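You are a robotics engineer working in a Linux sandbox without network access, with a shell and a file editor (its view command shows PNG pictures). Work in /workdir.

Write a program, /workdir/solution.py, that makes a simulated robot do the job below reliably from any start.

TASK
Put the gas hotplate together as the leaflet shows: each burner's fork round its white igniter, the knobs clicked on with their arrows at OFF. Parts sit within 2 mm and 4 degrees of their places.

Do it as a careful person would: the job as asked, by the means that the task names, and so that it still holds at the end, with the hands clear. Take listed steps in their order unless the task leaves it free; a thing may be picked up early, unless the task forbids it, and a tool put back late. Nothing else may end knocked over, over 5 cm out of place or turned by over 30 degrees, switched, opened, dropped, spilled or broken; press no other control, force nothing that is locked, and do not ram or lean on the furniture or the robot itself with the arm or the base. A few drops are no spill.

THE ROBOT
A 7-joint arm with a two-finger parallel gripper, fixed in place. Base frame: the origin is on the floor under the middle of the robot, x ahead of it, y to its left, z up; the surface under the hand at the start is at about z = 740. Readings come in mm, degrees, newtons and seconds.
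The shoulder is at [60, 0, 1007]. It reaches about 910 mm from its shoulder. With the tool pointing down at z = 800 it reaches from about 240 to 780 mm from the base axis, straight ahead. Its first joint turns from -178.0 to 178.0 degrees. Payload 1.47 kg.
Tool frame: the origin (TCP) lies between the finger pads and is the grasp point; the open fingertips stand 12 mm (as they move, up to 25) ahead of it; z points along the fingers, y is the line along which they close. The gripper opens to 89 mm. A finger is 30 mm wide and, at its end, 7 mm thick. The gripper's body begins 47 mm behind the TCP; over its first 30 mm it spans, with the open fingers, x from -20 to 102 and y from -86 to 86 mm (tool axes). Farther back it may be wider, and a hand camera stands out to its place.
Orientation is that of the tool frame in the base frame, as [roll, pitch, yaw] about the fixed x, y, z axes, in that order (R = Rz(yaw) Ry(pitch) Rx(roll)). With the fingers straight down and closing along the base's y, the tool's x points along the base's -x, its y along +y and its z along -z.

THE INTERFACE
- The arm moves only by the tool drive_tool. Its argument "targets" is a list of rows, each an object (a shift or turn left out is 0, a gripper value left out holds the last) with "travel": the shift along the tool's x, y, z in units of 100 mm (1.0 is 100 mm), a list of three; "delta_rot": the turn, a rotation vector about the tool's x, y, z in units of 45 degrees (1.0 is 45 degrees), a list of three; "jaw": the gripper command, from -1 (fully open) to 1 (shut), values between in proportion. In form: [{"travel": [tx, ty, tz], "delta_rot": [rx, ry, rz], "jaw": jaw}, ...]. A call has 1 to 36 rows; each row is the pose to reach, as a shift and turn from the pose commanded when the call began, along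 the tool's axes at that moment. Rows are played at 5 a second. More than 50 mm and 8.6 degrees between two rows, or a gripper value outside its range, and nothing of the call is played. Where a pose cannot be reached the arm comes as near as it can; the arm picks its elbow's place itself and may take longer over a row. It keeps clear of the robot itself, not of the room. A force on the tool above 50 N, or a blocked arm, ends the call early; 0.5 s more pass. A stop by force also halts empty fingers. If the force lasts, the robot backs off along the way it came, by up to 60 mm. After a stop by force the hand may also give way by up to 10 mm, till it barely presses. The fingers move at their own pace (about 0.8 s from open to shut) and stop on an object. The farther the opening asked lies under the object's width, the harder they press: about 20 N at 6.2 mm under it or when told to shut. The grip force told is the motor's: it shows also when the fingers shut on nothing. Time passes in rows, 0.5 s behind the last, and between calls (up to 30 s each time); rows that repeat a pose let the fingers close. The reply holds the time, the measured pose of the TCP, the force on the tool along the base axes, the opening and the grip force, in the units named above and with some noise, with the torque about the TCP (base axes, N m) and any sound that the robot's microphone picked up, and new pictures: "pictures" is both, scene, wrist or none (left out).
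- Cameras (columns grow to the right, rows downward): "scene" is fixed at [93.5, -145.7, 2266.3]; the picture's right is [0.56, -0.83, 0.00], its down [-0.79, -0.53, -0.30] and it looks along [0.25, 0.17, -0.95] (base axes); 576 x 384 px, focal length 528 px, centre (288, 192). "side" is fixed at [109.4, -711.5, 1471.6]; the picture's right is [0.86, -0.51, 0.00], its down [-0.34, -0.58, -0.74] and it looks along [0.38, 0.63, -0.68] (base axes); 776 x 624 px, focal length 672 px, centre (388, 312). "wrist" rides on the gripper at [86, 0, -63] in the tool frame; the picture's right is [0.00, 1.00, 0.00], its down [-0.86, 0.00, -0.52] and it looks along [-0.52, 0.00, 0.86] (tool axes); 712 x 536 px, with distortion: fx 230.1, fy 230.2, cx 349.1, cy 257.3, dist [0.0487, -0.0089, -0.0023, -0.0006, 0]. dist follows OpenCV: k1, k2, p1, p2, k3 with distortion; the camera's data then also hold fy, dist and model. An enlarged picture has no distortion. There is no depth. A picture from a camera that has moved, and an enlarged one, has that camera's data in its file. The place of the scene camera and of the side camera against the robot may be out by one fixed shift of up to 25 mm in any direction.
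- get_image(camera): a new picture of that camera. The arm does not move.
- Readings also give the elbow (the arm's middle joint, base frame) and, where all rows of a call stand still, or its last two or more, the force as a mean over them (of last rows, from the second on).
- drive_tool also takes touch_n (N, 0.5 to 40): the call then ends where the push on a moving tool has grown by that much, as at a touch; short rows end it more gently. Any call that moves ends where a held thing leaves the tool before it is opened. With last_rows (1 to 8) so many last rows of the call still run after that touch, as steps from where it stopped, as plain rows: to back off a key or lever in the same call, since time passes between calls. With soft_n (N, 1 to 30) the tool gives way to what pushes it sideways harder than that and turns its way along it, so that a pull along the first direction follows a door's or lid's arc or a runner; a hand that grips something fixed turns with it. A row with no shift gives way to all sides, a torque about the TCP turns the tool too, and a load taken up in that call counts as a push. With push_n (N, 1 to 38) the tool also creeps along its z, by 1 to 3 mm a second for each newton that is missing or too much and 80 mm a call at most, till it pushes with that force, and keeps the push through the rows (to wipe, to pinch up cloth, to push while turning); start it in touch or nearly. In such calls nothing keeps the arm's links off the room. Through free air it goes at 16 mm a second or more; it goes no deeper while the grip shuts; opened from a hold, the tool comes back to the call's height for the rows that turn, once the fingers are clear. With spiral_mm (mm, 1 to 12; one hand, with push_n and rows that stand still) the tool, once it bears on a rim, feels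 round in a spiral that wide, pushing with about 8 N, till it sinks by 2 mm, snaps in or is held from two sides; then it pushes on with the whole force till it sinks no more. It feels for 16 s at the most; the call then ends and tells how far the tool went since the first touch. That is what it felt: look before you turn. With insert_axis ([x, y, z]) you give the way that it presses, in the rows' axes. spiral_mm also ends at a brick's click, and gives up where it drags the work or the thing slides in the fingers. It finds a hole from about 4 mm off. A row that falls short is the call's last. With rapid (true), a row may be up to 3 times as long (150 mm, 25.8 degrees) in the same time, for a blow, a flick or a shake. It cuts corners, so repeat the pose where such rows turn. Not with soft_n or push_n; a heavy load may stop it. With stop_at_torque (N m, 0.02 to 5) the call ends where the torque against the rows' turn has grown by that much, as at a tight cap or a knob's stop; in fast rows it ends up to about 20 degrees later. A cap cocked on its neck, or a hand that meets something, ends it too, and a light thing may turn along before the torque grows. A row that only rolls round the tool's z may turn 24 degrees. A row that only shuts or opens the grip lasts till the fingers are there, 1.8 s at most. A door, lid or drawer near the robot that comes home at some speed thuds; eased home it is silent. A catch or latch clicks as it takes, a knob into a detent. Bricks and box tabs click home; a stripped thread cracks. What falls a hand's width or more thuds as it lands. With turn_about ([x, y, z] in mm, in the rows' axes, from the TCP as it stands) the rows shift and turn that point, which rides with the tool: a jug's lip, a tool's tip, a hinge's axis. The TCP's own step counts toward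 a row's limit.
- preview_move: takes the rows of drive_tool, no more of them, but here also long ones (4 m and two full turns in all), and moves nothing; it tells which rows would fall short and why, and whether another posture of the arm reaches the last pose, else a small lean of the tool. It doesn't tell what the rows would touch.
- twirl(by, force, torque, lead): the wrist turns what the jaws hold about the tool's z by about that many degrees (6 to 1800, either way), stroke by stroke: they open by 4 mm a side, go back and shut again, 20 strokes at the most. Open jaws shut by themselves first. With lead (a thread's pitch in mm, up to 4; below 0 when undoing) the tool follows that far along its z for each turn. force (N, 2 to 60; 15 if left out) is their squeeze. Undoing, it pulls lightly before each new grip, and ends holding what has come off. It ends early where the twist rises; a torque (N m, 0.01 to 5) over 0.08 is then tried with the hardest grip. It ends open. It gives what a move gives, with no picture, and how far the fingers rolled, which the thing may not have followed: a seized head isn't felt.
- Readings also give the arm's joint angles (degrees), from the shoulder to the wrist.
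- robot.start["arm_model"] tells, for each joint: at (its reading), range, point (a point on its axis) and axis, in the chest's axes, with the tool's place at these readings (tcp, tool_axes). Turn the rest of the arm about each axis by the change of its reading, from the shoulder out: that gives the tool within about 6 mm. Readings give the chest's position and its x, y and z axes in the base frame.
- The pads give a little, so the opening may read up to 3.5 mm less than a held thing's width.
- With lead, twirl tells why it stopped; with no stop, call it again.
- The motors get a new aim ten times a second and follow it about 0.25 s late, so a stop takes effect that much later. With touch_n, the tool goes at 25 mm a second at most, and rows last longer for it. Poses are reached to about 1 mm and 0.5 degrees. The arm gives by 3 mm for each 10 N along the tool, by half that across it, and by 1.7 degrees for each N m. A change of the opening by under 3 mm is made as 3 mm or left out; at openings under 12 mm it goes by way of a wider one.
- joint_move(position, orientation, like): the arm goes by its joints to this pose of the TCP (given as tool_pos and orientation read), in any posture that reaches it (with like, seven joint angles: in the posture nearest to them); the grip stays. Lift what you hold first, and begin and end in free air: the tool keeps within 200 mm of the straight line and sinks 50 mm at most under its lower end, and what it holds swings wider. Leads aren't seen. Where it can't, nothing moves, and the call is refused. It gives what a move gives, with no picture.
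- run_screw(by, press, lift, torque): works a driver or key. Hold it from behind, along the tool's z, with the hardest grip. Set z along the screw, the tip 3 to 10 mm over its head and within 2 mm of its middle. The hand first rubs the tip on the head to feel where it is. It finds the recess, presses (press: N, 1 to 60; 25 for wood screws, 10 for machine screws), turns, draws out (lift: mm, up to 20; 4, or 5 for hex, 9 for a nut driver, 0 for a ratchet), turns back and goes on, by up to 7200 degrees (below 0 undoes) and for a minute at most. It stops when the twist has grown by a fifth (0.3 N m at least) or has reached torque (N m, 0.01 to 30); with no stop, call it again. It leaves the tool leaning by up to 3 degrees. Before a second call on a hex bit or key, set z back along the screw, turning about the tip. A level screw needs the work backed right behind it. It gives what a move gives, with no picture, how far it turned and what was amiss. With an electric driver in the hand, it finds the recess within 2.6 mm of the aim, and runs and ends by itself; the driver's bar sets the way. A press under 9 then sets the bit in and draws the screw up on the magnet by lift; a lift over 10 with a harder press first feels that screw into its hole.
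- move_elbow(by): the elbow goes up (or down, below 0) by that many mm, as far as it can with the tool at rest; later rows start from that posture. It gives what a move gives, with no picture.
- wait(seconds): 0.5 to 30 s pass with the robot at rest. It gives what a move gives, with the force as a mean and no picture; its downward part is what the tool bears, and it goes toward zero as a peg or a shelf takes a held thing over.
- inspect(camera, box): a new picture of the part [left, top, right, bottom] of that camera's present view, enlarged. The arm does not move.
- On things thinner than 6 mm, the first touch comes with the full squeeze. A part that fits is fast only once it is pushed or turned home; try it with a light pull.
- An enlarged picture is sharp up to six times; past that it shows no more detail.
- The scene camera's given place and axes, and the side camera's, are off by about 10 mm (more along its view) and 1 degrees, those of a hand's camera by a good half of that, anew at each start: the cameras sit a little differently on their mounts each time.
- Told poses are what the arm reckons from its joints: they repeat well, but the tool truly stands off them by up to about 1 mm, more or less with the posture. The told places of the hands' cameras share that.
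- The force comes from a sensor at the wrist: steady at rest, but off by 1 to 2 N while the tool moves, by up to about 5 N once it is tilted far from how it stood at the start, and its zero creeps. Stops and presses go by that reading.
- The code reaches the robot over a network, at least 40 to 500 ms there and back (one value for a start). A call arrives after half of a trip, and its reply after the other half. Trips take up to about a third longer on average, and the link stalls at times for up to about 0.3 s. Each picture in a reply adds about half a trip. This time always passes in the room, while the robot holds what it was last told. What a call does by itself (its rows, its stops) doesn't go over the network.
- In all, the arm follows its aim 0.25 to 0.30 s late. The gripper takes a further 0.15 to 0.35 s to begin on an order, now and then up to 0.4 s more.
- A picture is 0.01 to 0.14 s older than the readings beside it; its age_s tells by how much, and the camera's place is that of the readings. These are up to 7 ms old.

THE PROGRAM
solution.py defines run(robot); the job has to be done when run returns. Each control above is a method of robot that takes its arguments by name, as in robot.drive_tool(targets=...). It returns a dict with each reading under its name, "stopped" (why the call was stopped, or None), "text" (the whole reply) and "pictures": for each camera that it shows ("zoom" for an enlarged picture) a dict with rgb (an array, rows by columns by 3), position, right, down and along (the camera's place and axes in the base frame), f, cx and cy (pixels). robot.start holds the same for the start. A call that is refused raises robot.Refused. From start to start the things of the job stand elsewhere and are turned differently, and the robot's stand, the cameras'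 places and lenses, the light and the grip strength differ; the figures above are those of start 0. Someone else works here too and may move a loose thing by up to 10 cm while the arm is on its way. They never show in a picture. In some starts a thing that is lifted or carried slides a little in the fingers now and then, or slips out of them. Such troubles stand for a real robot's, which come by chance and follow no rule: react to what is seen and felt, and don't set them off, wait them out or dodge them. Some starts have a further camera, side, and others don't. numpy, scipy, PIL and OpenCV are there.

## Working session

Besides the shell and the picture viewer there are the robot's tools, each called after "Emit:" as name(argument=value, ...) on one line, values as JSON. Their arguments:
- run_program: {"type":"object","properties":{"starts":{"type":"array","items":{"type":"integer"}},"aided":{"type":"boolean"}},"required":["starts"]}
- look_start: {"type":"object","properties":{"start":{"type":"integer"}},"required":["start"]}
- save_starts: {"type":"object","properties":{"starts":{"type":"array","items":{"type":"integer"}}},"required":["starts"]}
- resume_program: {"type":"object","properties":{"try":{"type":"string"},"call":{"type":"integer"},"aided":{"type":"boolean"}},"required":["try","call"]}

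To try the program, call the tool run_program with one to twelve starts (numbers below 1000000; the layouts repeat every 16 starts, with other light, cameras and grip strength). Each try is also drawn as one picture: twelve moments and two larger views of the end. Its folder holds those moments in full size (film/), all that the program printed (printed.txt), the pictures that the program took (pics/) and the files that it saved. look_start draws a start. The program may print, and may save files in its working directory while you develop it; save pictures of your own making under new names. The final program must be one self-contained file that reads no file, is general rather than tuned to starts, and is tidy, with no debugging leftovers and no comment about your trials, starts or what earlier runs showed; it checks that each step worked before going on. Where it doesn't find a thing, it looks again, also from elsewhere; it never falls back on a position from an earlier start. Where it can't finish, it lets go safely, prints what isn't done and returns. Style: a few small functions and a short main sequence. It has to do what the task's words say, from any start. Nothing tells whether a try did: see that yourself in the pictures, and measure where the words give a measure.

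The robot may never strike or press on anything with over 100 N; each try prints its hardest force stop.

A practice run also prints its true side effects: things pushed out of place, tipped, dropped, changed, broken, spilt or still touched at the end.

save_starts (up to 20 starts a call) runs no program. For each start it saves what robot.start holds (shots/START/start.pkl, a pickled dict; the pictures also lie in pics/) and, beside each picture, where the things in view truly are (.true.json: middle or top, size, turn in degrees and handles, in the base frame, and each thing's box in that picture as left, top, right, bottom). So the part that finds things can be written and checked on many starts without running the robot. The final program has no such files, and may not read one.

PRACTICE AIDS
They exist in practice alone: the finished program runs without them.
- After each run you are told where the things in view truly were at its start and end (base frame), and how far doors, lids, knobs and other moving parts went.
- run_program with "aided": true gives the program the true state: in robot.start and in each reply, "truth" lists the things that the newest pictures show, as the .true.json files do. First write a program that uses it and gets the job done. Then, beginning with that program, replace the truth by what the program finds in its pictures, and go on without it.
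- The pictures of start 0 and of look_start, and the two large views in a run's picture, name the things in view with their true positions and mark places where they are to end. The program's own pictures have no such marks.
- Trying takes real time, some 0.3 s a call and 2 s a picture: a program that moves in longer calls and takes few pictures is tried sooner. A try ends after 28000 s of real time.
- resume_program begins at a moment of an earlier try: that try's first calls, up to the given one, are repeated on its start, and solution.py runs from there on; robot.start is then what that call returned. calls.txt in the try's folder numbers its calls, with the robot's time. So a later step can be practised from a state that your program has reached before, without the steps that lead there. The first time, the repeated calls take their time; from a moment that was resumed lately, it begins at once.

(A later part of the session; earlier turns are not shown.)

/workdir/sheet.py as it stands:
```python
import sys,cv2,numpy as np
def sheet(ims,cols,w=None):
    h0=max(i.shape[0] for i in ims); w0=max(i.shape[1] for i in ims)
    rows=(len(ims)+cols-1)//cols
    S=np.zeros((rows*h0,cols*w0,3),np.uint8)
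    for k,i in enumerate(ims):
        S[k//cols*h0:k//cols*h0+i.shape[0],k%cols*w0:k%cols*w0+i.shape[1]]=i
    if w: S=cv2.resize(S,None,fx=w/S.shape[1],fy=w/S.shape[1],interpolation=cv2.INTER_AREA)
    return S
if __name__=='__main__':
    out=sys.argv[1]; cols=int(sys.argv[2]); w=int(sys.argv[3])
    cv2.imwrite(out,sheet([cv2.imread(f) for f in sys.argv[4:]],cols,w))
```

View /workdir/v/scenes.png

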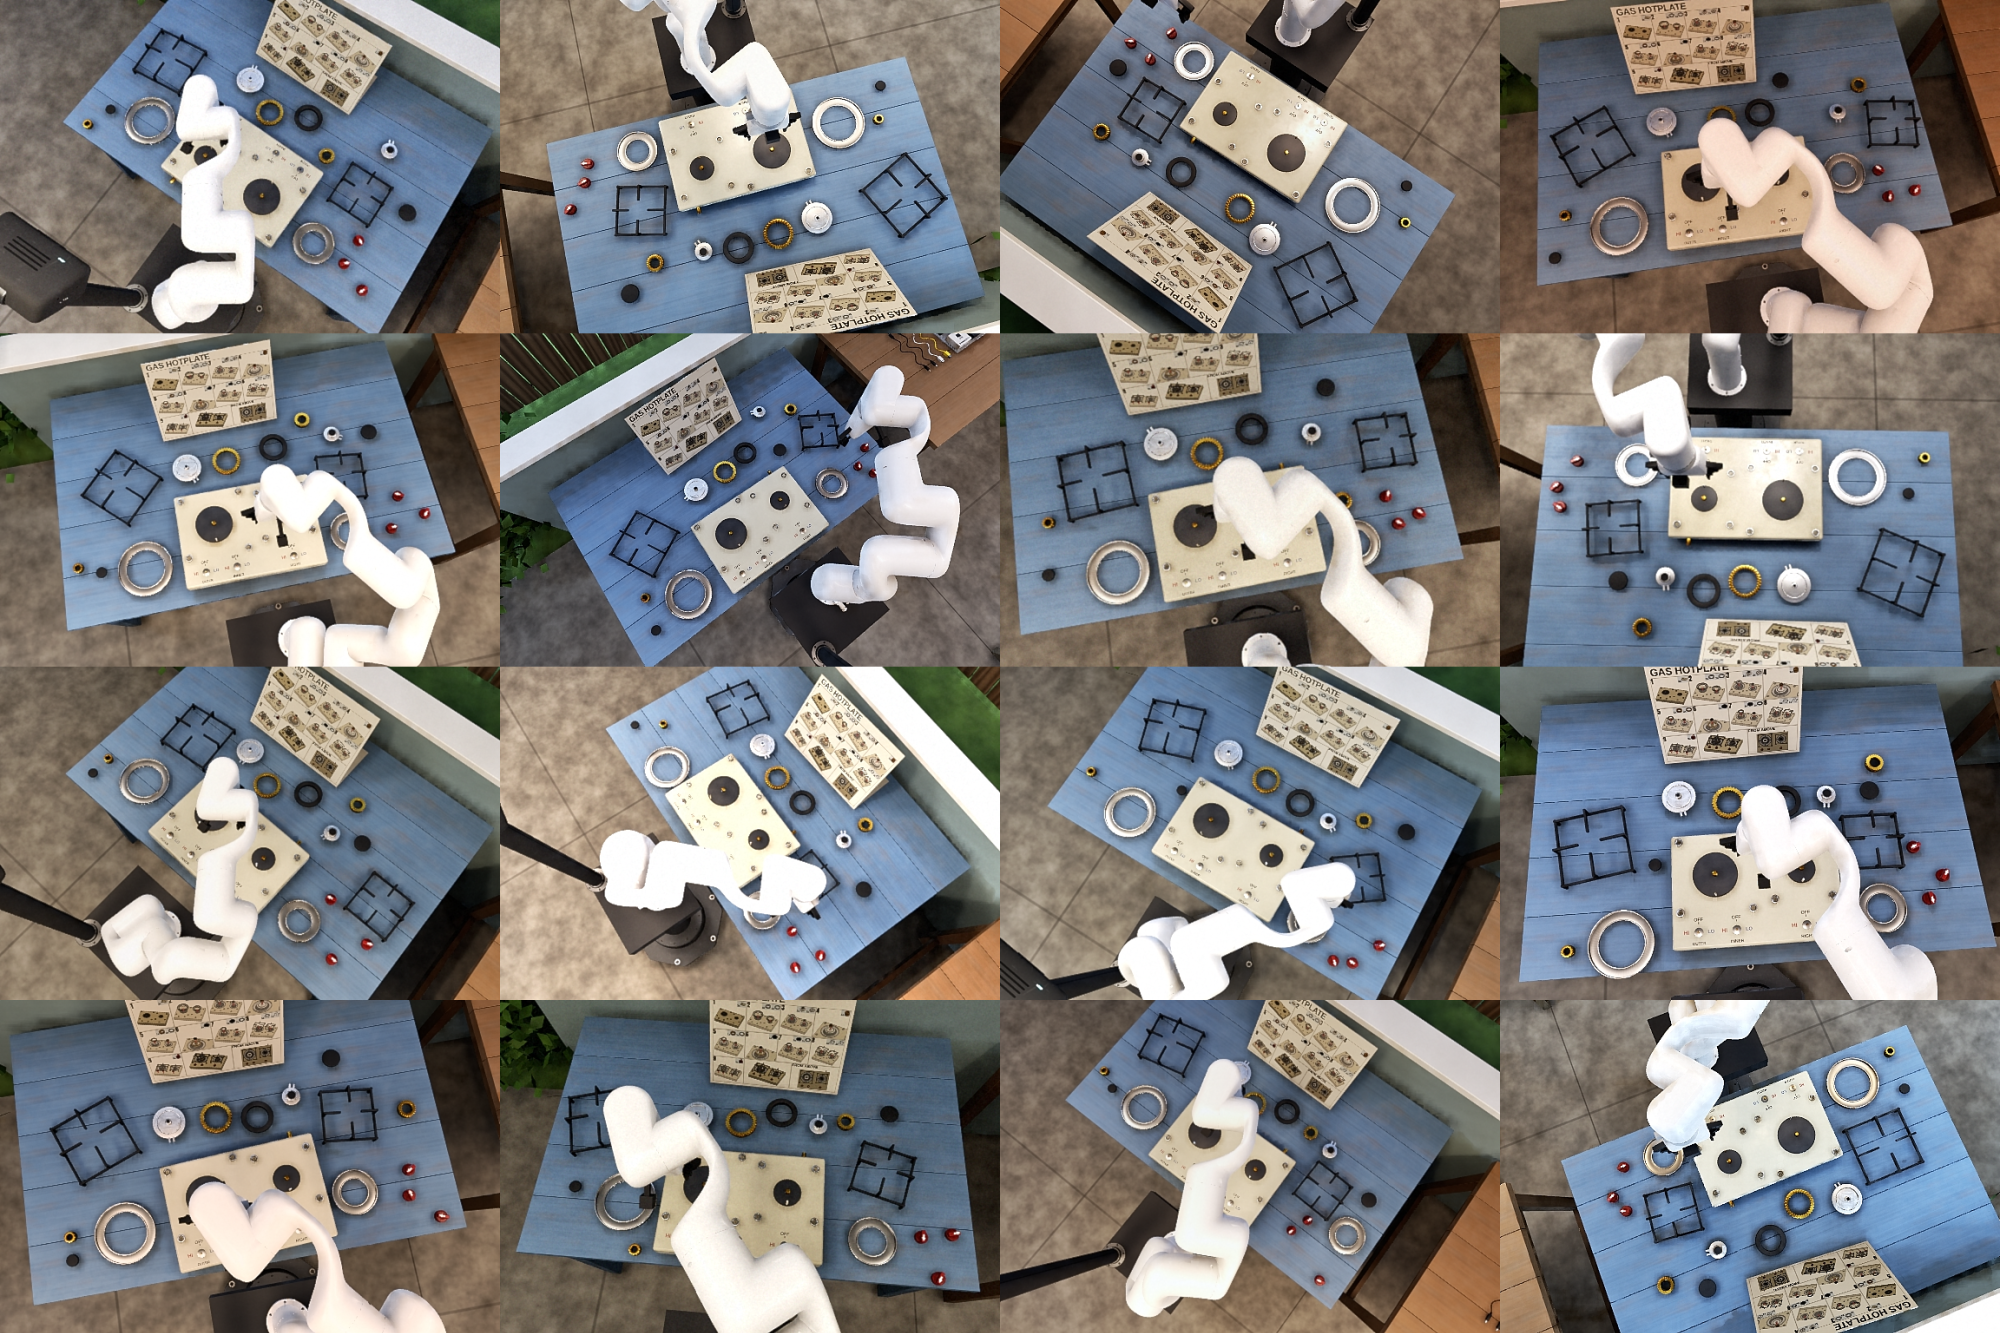

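```bash
cd /workdir; cat > solution.py <<'E'
import numpy as np, cv2, pickle
from scipy.spatial.transform import Rotation as Rot
def Rof(o): return Rot.from_euler('xyz',o,degrees=True).as_matrix()
def down(yaw): return Rof([180,0,yaw])
class Arm:
    def __init__(s,robot):
        s.r=robot; s.last=robot.start; s.p=np.array(s.last['tool_pos'],float); s.R=Rof(s.last['orientation'])
    def rows(s,p,R,step=45,ang=8):
        d=s.R.T@(np.array(p)-s.p); w=Rot.from_matrix(s.R.T@R).as_rotvec(degrees=True)
        n=int(max(1,np.ceil(np.linalg.norm(d)/step),np.ceil(np.linalg.norm(w)/ang)))
        return [dict(travel=(d*k/n/100).tolist(),delta_rot=(w*k/n/45).tolist()) for k in range(1,n+1)]
    def go(s,p,R=None,**kw):
        R=s.R if R is None else R
        o=s.r.drive_tool(targets=s.rows(p,R),**kw)
        s.p=np.array(p,float); s.R=R; s.last=o
        print('go',np.round(p,1),'->',o['tool_pos'],o['orientation'],o['stopped'],o['joint angles'],o['time'])
        return o
def run(robot):
    a=Arm(robot)
    o=a.go([600,200,1000],Rof([180,-25,180])@np.eye(3),pictures='wrist')
    print(o['text']); print(o.keys())
    o=robot.inspect(camera='wrist',box=[200,50,500,350]); print(o['text']); print({k:v for k,v in o['pictures']['zoom'].items() if k!='rgb'}, o['pictures']['zoom']['rgb'].shape)
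    o=a.go([650,200,1000],down(180)@Rot.from_euler('y',-25,degrees=True).as_matrix(),pictures='both')
    for box in ([200,50,500,350],[200,50,350,200],[350,50,500,200],[200,200,350,350],[350,200,500,350]):
        o=robot.inspect(camera='wrist',box=box); print(o['pictures']['zoom']['rgb'].shape)
    print([m for m in dir(robot) if not m.startswith('_')])
E
```

```text
(no output)
```

Emit:
run_program(starts=[1], aided=true)

```text
start 1: the program ran to its end; ended at 6 s after 8 calls; force stops 0; side effects: none; picture: runs/003_start1/film.png
truly, at the start (base frame, mm): hotplate base middle [428.0, 54.0, 789.0], turned -89.0 degrees; large drip ring middle [409.0, 417.0, 747.0], turned -94.0 degrees; large burner body middle [698.0, 254.0, 756.0], turned -77.0 degrees; large flame ring middle [723.0, 119.0, 748.0], turned -89.0 degrees; black ring cap middle [734.0, -20.0, 747.0], turned -3.0 degrees; inner flame crown middle [432.0, 553.0, 750.0], turned -74.0 degrees; inner burner disc middle [317.0, 598.0, 747.0], turned 27.0 degrees; large grate middle [701.0, 552.0, 774.0], turned -155.0 degrees; small drip ring middle [337.0, -276.0, 747.0], turned -91.0 degrees; small burner body middle [712.0, -134.0, 755.0], turned -66.0 degrees; small flame ring middle [715.0, -294.0, 748.0], turned -69.0 degrees; small burner disc middle [789.0, -393.0, 747.0], turned -169.0 degrees; small grate middle [539.0, -300.0, 774.0], turned -104.0 degrees; red gas knob middle [338.0, -448.0, 754.0], turned 173.0 degrees; red gas knob middle [476.0, -533.0, 754.0], turned 39.0 degrees; red gas knob middle [399.0, -471.0, 754.0], turned 15.0 degrees
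truly, at the end (base frame, mm): hotplate base middle [428.0, 54.0, 789.0], turned -89.0 degrees; large drip ring middle [409.0, 417.0, 747.0], turned -94.0 degrees; large burner body middle [698.0, 254.0, 756.0], turned -77.0 degrees; large flame ring middle [723.0, 119.0, 748.0], turned -89.0 degrees; black ring cap middle [734.0, -20.0, 747.0], turned -3.0 degrees; inner flame crown middle [432.0, 553.0, 750.0], turned -74.0 degrees; inner burner disc middle [317.0, 598.0, 747.0], turned 27.0 degrees; large grate middle [701.0, 552.0, 774.0], turned -155.0 degrees; small drip ring middle [337.0, -276.0, 747.0], turned -91.0 degrees; small burner body middle [712.0, -134.0, 755.0], turned -66.0 degrees; small flame ring middle [715.0, -294.0, 748.0], turned -69.0 degrees; small burner disc middle [789.0, -393.0, 747.0], turned -169.0 degrees; small grate middle [539.0, -300.0, 774.0], turned -104.0 degrees; red gas knob middle [338.0, -448.0, 754.0], turned 173.0 degrees; red gas knob middle [476.0, -533.0, 754.0], turned 39.0 degrees; red gas knob middle [399.0, -471.0, 754.0], turned 15.0 degrees
go [ 600  200 1000] -> [596.0, 198.4, 1001.1] [179.9, -24.5, 180.0] None [22.9, 56.0, -24.5, 27.0, 26.4, 122.8, -165.8] 2.0
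time: 2.0
tool_pos: [596.0, 198.4, 1001.1]
orientation: [179.9, -24.5, 180.0]
ft_force: [-0.4, -0.3, 0.1]
torque: [0.05, -0.04, -0.03]
width: 88.7
gripper_force: 0.0
joint angles: [22.9, 56.0, -24.5, 27.0, 26.4, 122.8, -165.8]
elbow: [317.2, 85.0, 1131.1]
out of reach, approached as far as the arm can: row 4 (row 4: the arm is stretched; short by 4.0 mm and 1.0 degrees)
joints allow a turn about the tool's z of: [340.0, -10.0]
chest position: [-0.1, 0.1, 1006.9]
chest axes: [[1.0, 0.0, 0.0001], [0.0, 1.0, 0.0], [-0.0001, 0.0, 1.0]]
dict_keys(['stopped', 'text', 'time', 'tool_pos', 'orientation', 'ft_force', 'torque', 'width', 'gripper_force', 'joint angles', 'elbow', 'out of reach, approached as far as the arm can', "joints allow a turn about the tool's z of", 'chest position', 'chest axes', 'truth', 'pictures'])
1.85 times; it has an f, cx and cy of its own
{'position': array([ 542.9,  198.2, 1093.7]), 'right': array([0.0015, 1.    , 0.0024]), 'down': array([ 0.9933, -0.0017,  0.1159]), 'along': array([ 0.1159,  0.0022, -0.9933]), 'f': 424.6, 'cx': 354.1, 'cy': 368.4, 'age_s': 0.04} (539, 712, 3)
go [ 650  200 1000] -> [645.8, 198.9, 1001.4] [-180.0, 25.6, 179.9] None [51.5, 13.4, -33.0, 106.1, -2.6, 38.6, -157.5] 4.6
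(539, 712, 3)
(539, 712, 3)
(539, 712, 3)
(539, 712, 3)
(539, 712, 3)
['Refused', 'start']
```

```bash
cd /workdir; ls runs/003_start1 runs/003_start1/*/; cat runs/003_start1/calls.txt; python3 sheet.py v/a.png 3 2100 runs/003_start1/pics/*.png
```

```text
runs/003_start1:
calls.txt
film
film.png
pics
printed.txt
solution.py

runs/003_start1/film/:
00_0s.png
01_0s.png
02_0s.png
03_5s.png
04_5s.png
05_5s.png
06_5s.png
07_5s.png
08_5s.png
09_6s.png
10_6s.png
11_6s.png

runs/003_start1/pics/:
000_scene.json
000_scene.png
000_side.json
000_side.png
000_wrist.json
000_wrist.png
001_wrist.json
001_wrist.png
002_zoom.json
002_zoom.png
003_scene.json
003_scene.png
003_wrist.json
003_wrist.png
004_zoom.json
004_zoom.png
005_zoom.json
005_zoom.png
006_zoom.json
006_zoom.png
007_zoom.json
007_zoom.png
008_zoom.json
008_zoom.png
1 2.0 s drive_tool
2 2.2 s inspect
3 4.6 s drive_tool
4 4.9 s inspect
5 5.1 s inspect
6 5.3 s inspect
7 5.6 s inspect
8 5.8 s inspect
```

View /workdir/v/a.png

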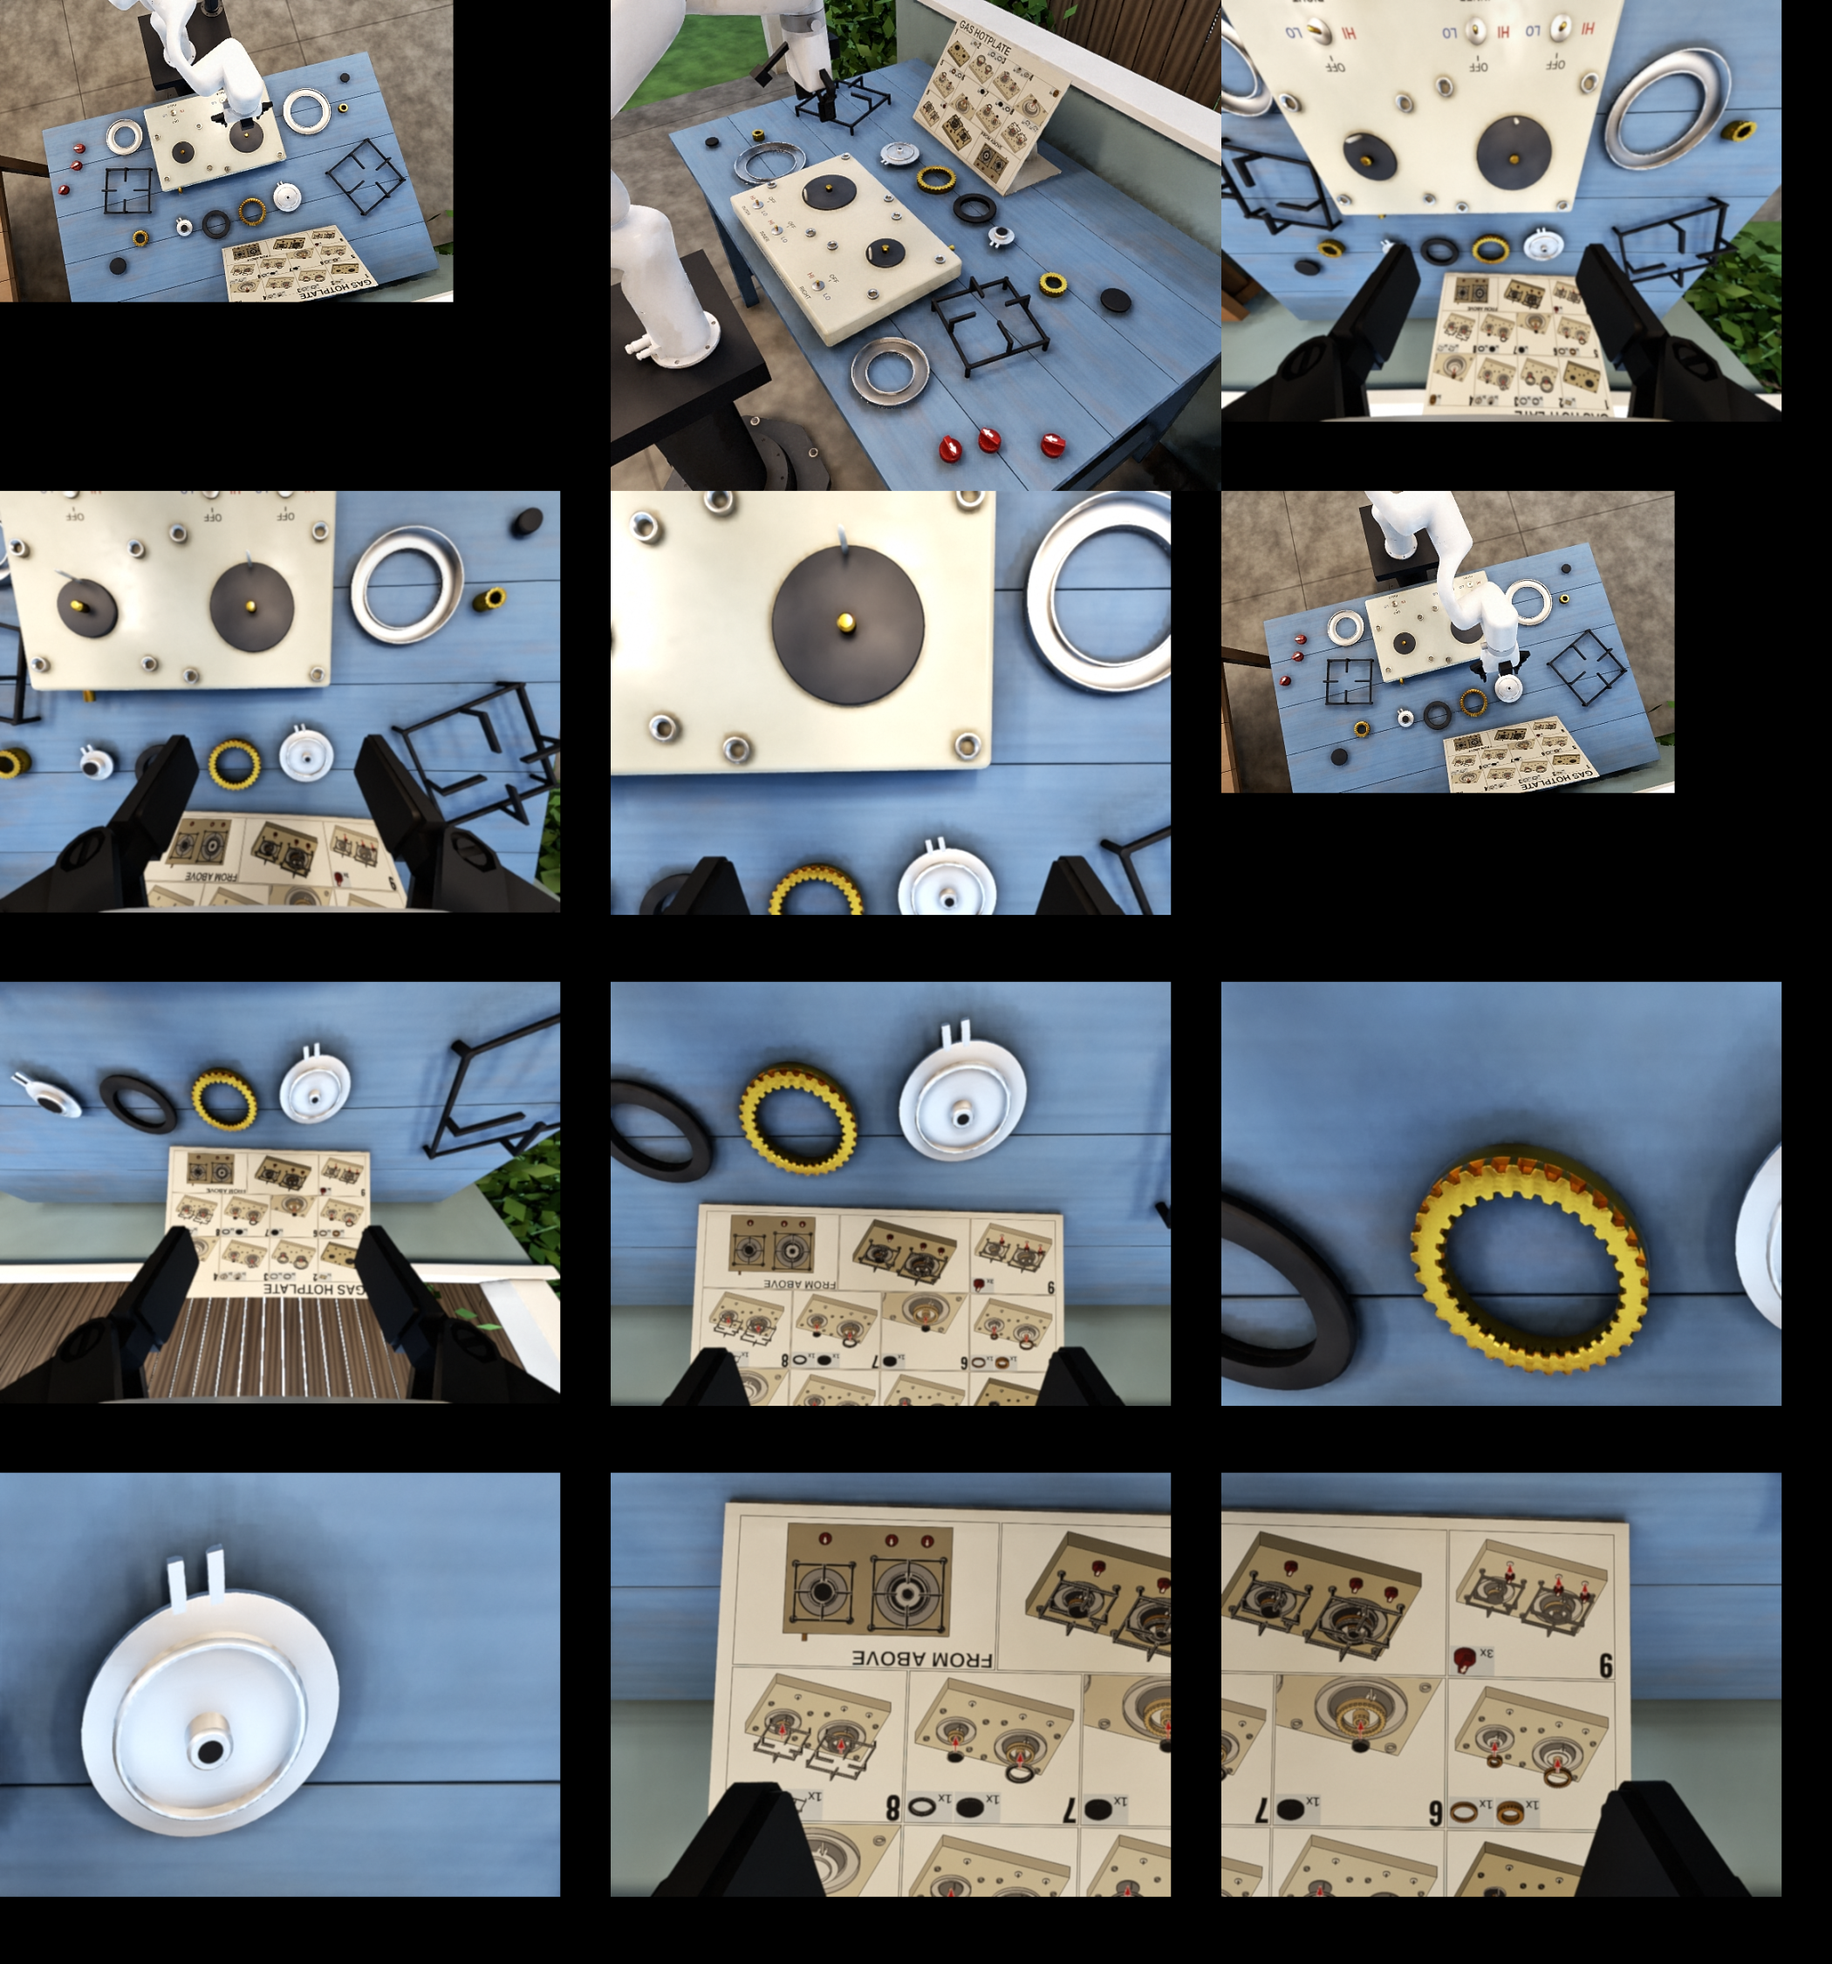

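View /workdir/runs/003_start1/film.png

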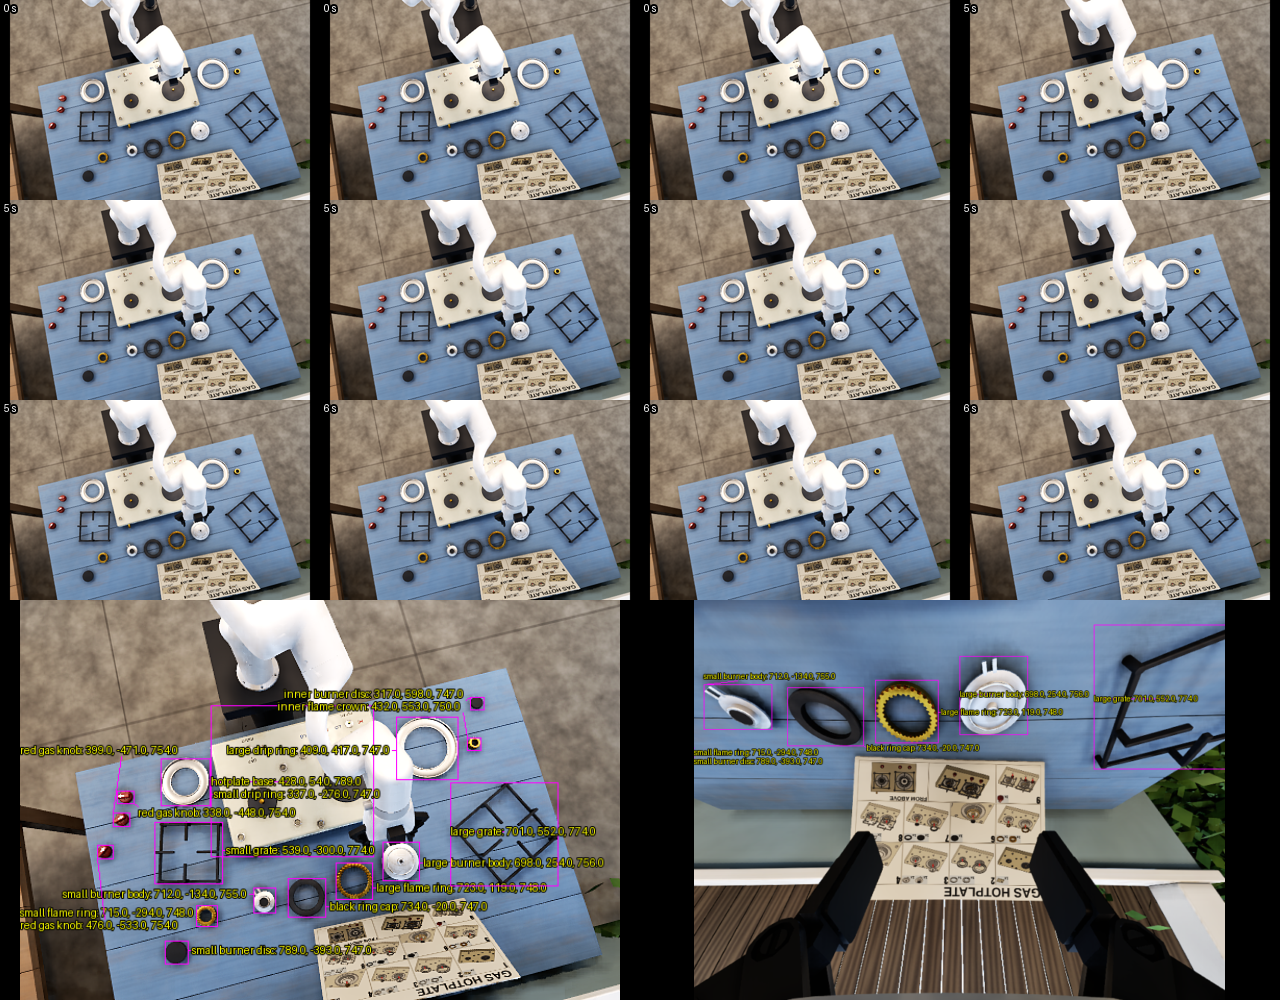

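```bash
cd /workdir; cat > devlib.py <<'E'
import numpy as np, cv2, pickle
from scipy.spatial.transform import Rotation as Rot
def Rof(o): return Rot.from_euler('xyz',o,degrees=True).as_matrix()
def down(yaw): return Rof([180,0,yaw])
def Ry(a): return Rot.from_euler('y',a,degrees=True).as_matrix()
def Rx(a): return Rot.from_euler('x',a,degrees=True).as_matrix()
def Rz(a): return Rot.from_euler('z',a,degrees=True).as_matrix()
CAMP=np.array([86,0,-63.])
def project(c,P):
    P=np.atleast_2d(P)-c['position']; z=P@c['along']; x=P@c['right']/z; y=P@c['down']/z
    if 'dist' in c:
        k1,k2,p1,p2,k3=c['dist']; r=x*x+y*y; g=1+k1*r+k2*r*r
        x,y=x*g+2*p1*x*y+p2*(r+2*x*x),y*g+p1*(r+2*y*y)+2*p2*x*y
    return np.c_[c['cx']+c['f']*x,c['cy']+c.get('fy',c['f'])*y]
class Arm:
    def __init__(s,robot):
        s.r=robot; s.last=robot.start; s.p=np.array(s.last['tool_pos'],float); s.R=Rof(s.last['orientation'])
        c=robot.start['pictures']['wrist']; s.K={k:v for k,v in c.items() if k!='rgb'}
        s.cp=s.R.T@(c['position']-s.p); s.ca={k:s.R.T@c[k] for k in('right','down','along')}
        s.log=[]
    def cam(s):
        p=np.array(s.last['tool_pos']);R=Rof(s.last['orientation'])
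        c=dict(s.K); c['position']=p+R@s.cp
        for k,v in s.ca.items(): c[k]=R@v
        return c
    def rows(s,p,R,step=45,ang=8,jaw=None):
        d=s.R.T@(np.array(p)-s.p); w=Rot.from_matrix(s.R.T@R).as_rotvec(degrees=True)
        n=int(max(1,np.ceil(np.linalg.norm(d)/step),np.ceil(np.linalg.norm(w)/ang)))
        r=[dict(travel=(d*k/n/100).tolist(),delta_rot=(w*k/n/45).tolist()) for k in range(1,n+1)]
        if jaw is not None:
            for x in r: x['jaw']=jaw
        return r
    def go(s,p,R=None,step=45,jaw=None,hold=0,**kw):
        R=s.R if R is None else R
        r=s.rows(p,R,step,jaw=jaw); r+=[r[-1]]*hold
        o=s.r.drive_tool(targets=r,**kw)
        s.p=np.array(p,float); s.R=R; s.last=o
        short=[v for k,v in o.items() if k.startswith('out of')]
        if short or o['stopped']:
            s.p=np.array(o['tool_pos'],float); s.R=Rof(o['orientation'])
        print('go',np.round(p,1),'->',o['tool_pos'],o['orientation'],o['stopped'],short,'F',o['ft_force'],'w',o['width'],o['joint angles'],o['time'])
        return o
    def zoom(s,P,rad,tag=''):
        c=s.cam(); P=np.array(P,float)
        d=np.array([[x,y,z] for x in(-1,1) for y in(-1,1) for z in(-.4,.4)])*rad*.8
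        uv=project(c,P+d); lo=uv.min(0); hi=uv.max(0); m=(lo+hi)/2; w=max(hi[0]-lo[0],(hi[1]-lo[1])*712/536,60)/2; h=w*536/712
        w=min(w,355);h=min(h,267)
        m=np.clip(m,[w,h],[712-w,536-h])
        o=s.r.inspect(camera='wrist',box=[int(m[0]-w),int(m[1]-h),int(m[0]+w),int(m[1]+h)])
        z=o['pictures']['zoom']; s.log.append(dict(tag=tag,pic=z,pos=s.last['tool_pos'],ori=s.last['orientation'],truth=o.get('truth')))
        return z
    def save(s,name='log.pkl'): pickle.dump(s.log,open(name,'wb'))
E
cat > m.py <<'E'
def run(robot):
    a=Arm(robot)
    T=robot.start['truth']; print(T[0] if isinstance(T,list) else T.keys())
    a.go([700,170,1060],down(180)@Ry(-25),jaw=-1)
    a.go([800,170,1030],down(180)@Ry(-30),jaw=-1,pictures='wrist')
    a.go([780,170,1100],down(180)@Ry(-45),pictures='wrist')
    for box in ([230,60,480,250],[230,60,360,160],[350,60,480,160],[230,150,360,250],[350,150,480,250]):
        o=robot.inspect(camera='wrist',box=box)
    a.go([500,170,1000],down(180))
    for box in ([390,20,660,270],[440,20,560,140],[520,40,660,180],[400,100,540,220],[480,140,620,270]):
        o=robot.inspect(camera='side',box=box)
E
cat devlib.py m.py > solution.py
```

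```text
(no output)
```

Emit:
run_program(starts=[1], aided=true)

```text
start 1: the program ran to its end; ended at 9 s after 14 calls; force stops 0; side effects: none; picture: runs/004_start1/film.png
truly, at the start (base frame, mm): hotplate base middle [428.0, 54.0, 789.0], turned -89.0 degrees; large drip ring middle [409.0, 417.0, 747.0], turned -94.0 degrees; large burner body middle [698.0, 254.0, 756.0], turned -77.0 degrees; large flame ring middle [723.0, 119.0, 748.0], turned -89.0 degrees; black ring cap middle [734.0, -20.0, 747.0], turned -3.0 degrees; inner flame crown middle [432.0, 553.0, 750.0], turned -74.0 degrees; inner burner disc middle [317.0, 598.0, 747.0], turned 27.0 degrees; large grate middle [701.0, 552.0, 774.0], turned -155.0 degrees; small drip ring middle [337.0, -276.0, 747.0], turned -91.0 degrees; small burner body middle [712.0, -134.0, 755.0], turned -66.0 degrees; small flame ring middle [715.0, -294.0, 748.0], turned -69.0 degrees; small burner disc middle [789.0, -393.0, 747.0], turned -169.0 degrees; small grate middle [539.0, -300.0, 774.0], turned -104.0 degrees; red gas knob middle [338.0, -448.0, 754.0], turned 173.0 degrees; red gas knob middle [476.0, -533.0, 754.0], turned 39.0 degrees; red gas knob middle [399.0, -471.0, 754.0], turned 15.0 degrees
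truly, at the end (base frame, mm): hotplate base middle [428.0, 54.0, 789.0], turned -89.0 degrees; large drip ring middle [409.0, 417.0, 747.0], turned -94.0 degrees; large burner body middle [698.0, 254.0, 756.0], turned -77.0 degrees; large flame ring middle [723.0, 119.0, 748.0], turned -89.0 degrees; black ring cap middle [734.0, -20.0, 747.0], turned -3.0 degrees; inner flame crown middle [432.0, 553.0, 750.0], turned -74.0 degrees; inner burner disc middle [317.0, 598.0, 747.0], turned 27.0 degrees; large grate middle [701.0, 552.0, 774.0], turned -155.0 degrees; small drip ring middle [337.0, -276.0, 747.0], turned -91.0 degrees; small burner body middle [712.0, -134.0, 755.0], turned -66.0 degrees; small flame ring middle [715.0, -294.0, 748.0], turned -69.0 degrees; small burner disc middle [789.0, -393.0, 747.0], turned -169.0 degrees; small grate middle [539.0, -300.0, 774.0], turned -104.0 degrees; red gas knob middle [338.0, -448.0, 754.0], turned 173.0 degrees; red gas knob middle [476.0, -533.0, 754.0], turned 39.0 degrees; red gas knob middle [399.0, -471.0, 754.0], turned 15.0 degrees
{'name': 'hotplate base', 'centre': [428.0, 54.0, 789.0], 'size': [460.0, 331.0, 97.0], 'yaw': -89.0, 'tilt': 0, 'foot_top_z': [740.0, 837.0]}
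go [ 700  170 1060] -> [700.5, 169.4, 1059.8] [-180.0, 24.9, 179.8] None [] F [0.0, -0.1, 0.8] w 88.7 [40.6, 20.5, -29.2, 86.7, 4.4, 51.0, -166.7] 2.0
go [ 800  170 1030] -> [799.9, 170.2, 1028.2] [-179.9, 29.8, -179.8] None [] F [-0.1, -0.4, 0.5] w 88.7 [31.2, 40.8, -27.2, 64.1, 13.4, 49.4, -171.8] 3.5
go [ 780  170 1100] -> [779.5, 169.8, 1099.5] [-179.8, 45.0, -179.6] None [] F [-0.4, -0.4, 1.0] w 88.7 [41.0, 26.8, -32.8, 84.3, 5.0, 28.8, -166.9] 4.8
go [ 500  170 1000] -> [499.3, 169.6, 999.9] [-180.0, 0.4, -179.8] None [] F [-0.2, -0.1, -0.3] w 88.7 [48.8, -1.3, -27.3, 112.8, -0.8, 68.0, -158.5] 8.1
```

```bash
cd /workdir; ls runs/004_start1/pics/*.png; python3 - <<'E'
import cv2,glob
from sheet import sheet
f=sorted(glob.glob('runs/004_start1/pics/*.png'))[3:]
ims=[cv2.imread(x) for x in f]
cv2.imwrite('v/a.png',sheet([i[::-1,::-1] for i in ims[1:7]],2))
cv2.imwrite('v/b.png',sheet(ims[7:],3,2000))
E
```

```text
runs/004_start1/pics/000_scene.png
runs/004_start1/pics/000_side.png
runs/004_start1/pics/000_wrist.png
runs/004_start1/pics/002_wrist.png
runs/004_start1/pics/003_wrist.png
runs/004_start1/pics/004_zoom.png
runs/004_start1/pics/006_zoom.png
runs/004_start1/pics/007_zoom.png
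runs/004_start1/pics/008_zoom.png
runs/004_start1/pics/009_zoom.png
runs/004_start1/pics/011_zoom.png
runs/004_start1/pics/012_zoom.png
runs/004_start1/pics/013_zoom.png
runs/004_start1/pics/014_zoom.png
runs/004_start1/pics/015_zoom.png
```

View /workdir/v/a.png

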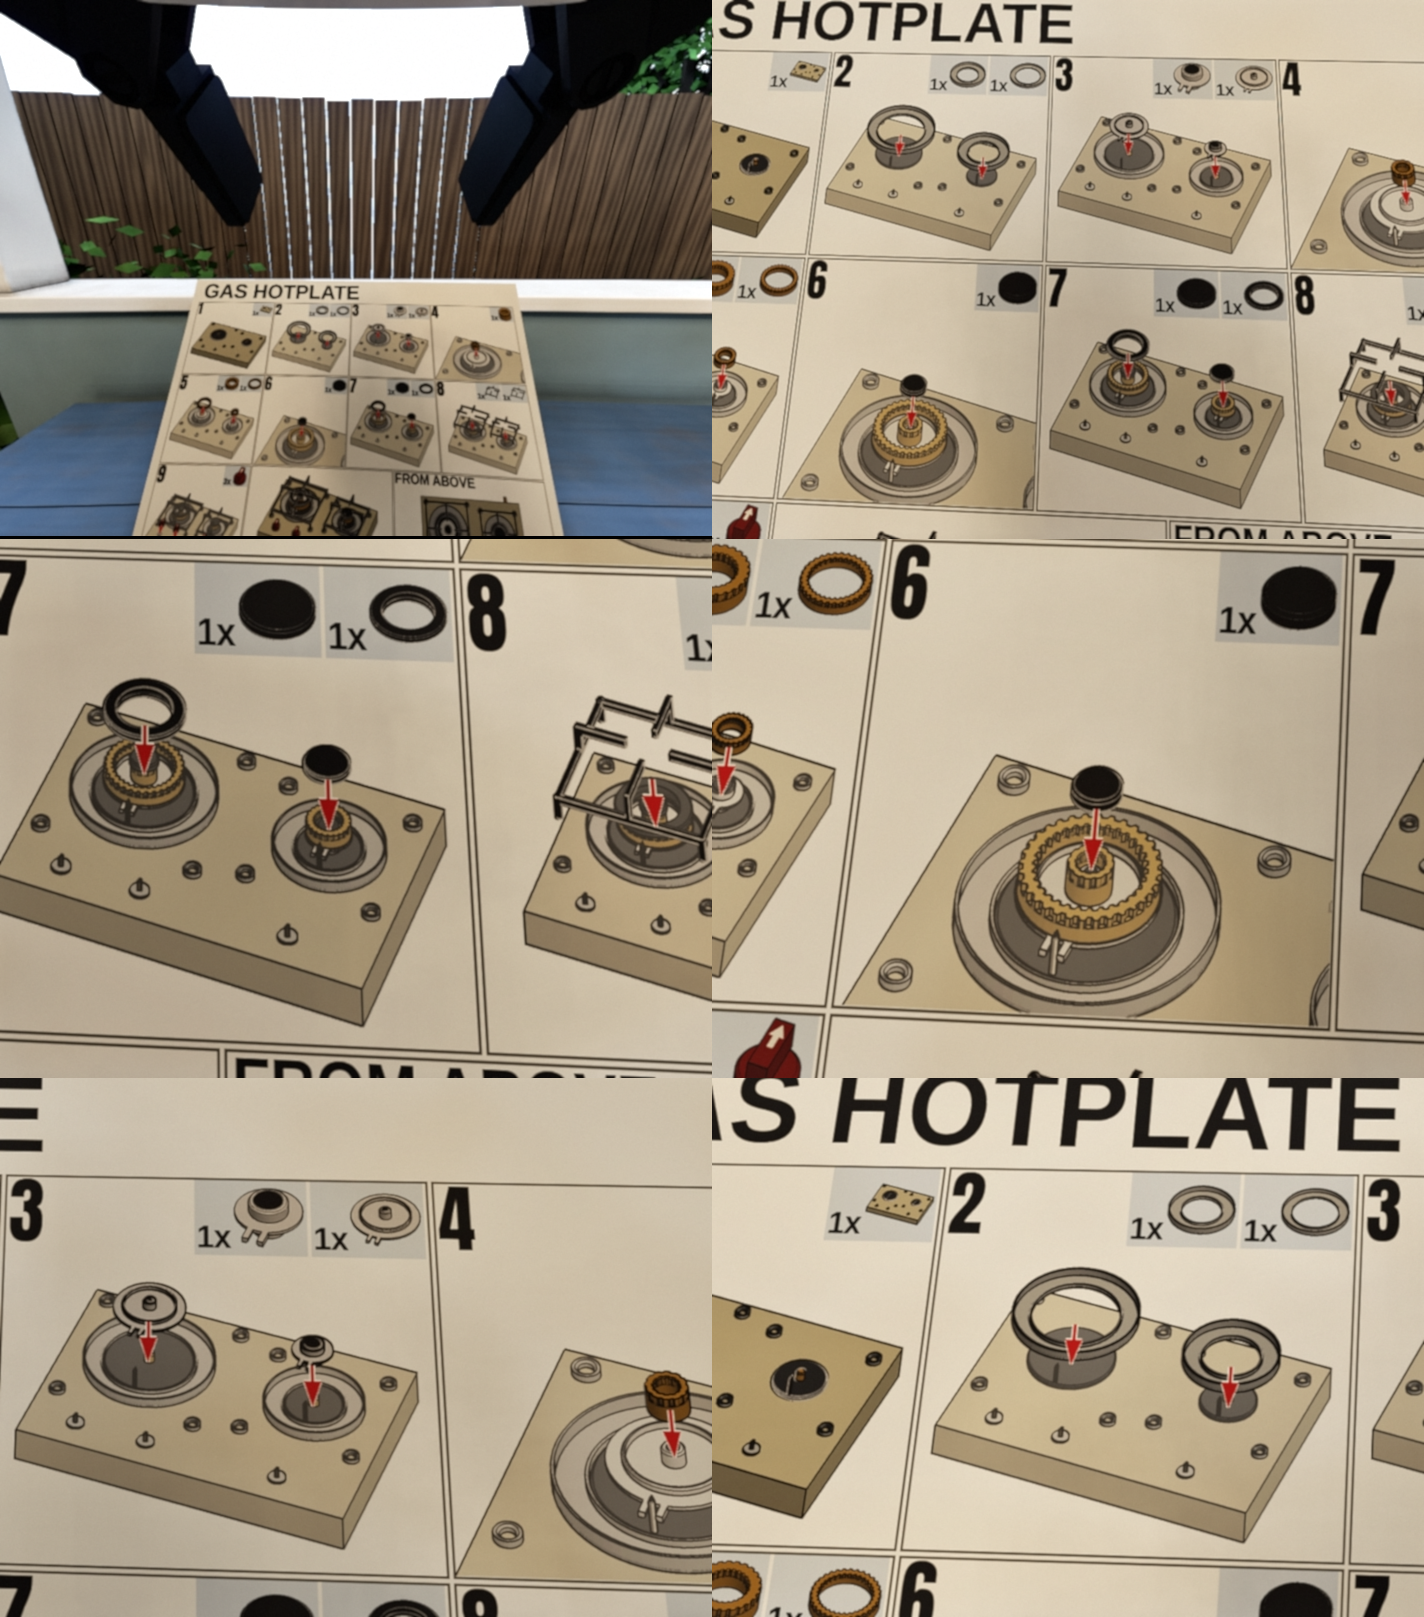

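```bash
cd /workdir; cat > m.py <<'E'
def camlook(a,P,az,elev,dist):
    """camera at distance dist from P, looking along azimuth az, elev degrees below horizontal; tool upright if possible"""
    R=down(az+180)
    d=np.array([np.cos(np.radians(az))*np.cos(np.radians(elev)),np.sin(np.radians(az))*np.cos(np.radians(elev)),-np.sin(np.radians(elev))])
    c=np.array(P)-d*dist
    return c-R@CAMP,R
def run(robot):
    a=Arm(robot)
    T=robot.start['truth']
    names=['small drip ring','red gas knob','small grate','small burner disc','small flame ring','small burner body','black ring cap','large flame ring','large burner body','large grate','inner flame crown','inner burner disc','large drip ring']
    for n in names:
        t=[x for x in T if x['name']==n][0]; P=np.array(t['centre']); rad=max(t['size'][:2])*.62+4
        az=np.degrees(np.arctan2(P[1],P[0]))
        H=230 if 'grate' in n or 'drip' in n else 170
        for elev in (88,70):
            p,R=camlook(a,P,az-20,elev,H/np.sin(np.radians(elev)))
            if np.hypot(*p[:2])>760:
                p[:2]*=760/np.hypot(*p[:2])
            a.go([p[0],p[1],max(p[2],900)],R,jaw=-1)
            if p[2]<900: a.go(p,R)
            a.zoom(P,rad,n)
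        a.go(a.p*[1,1,0]+[0,0,920])
    a.save()
E
cat devlib.py m.py > solution.py
```

```text
(no output)
```

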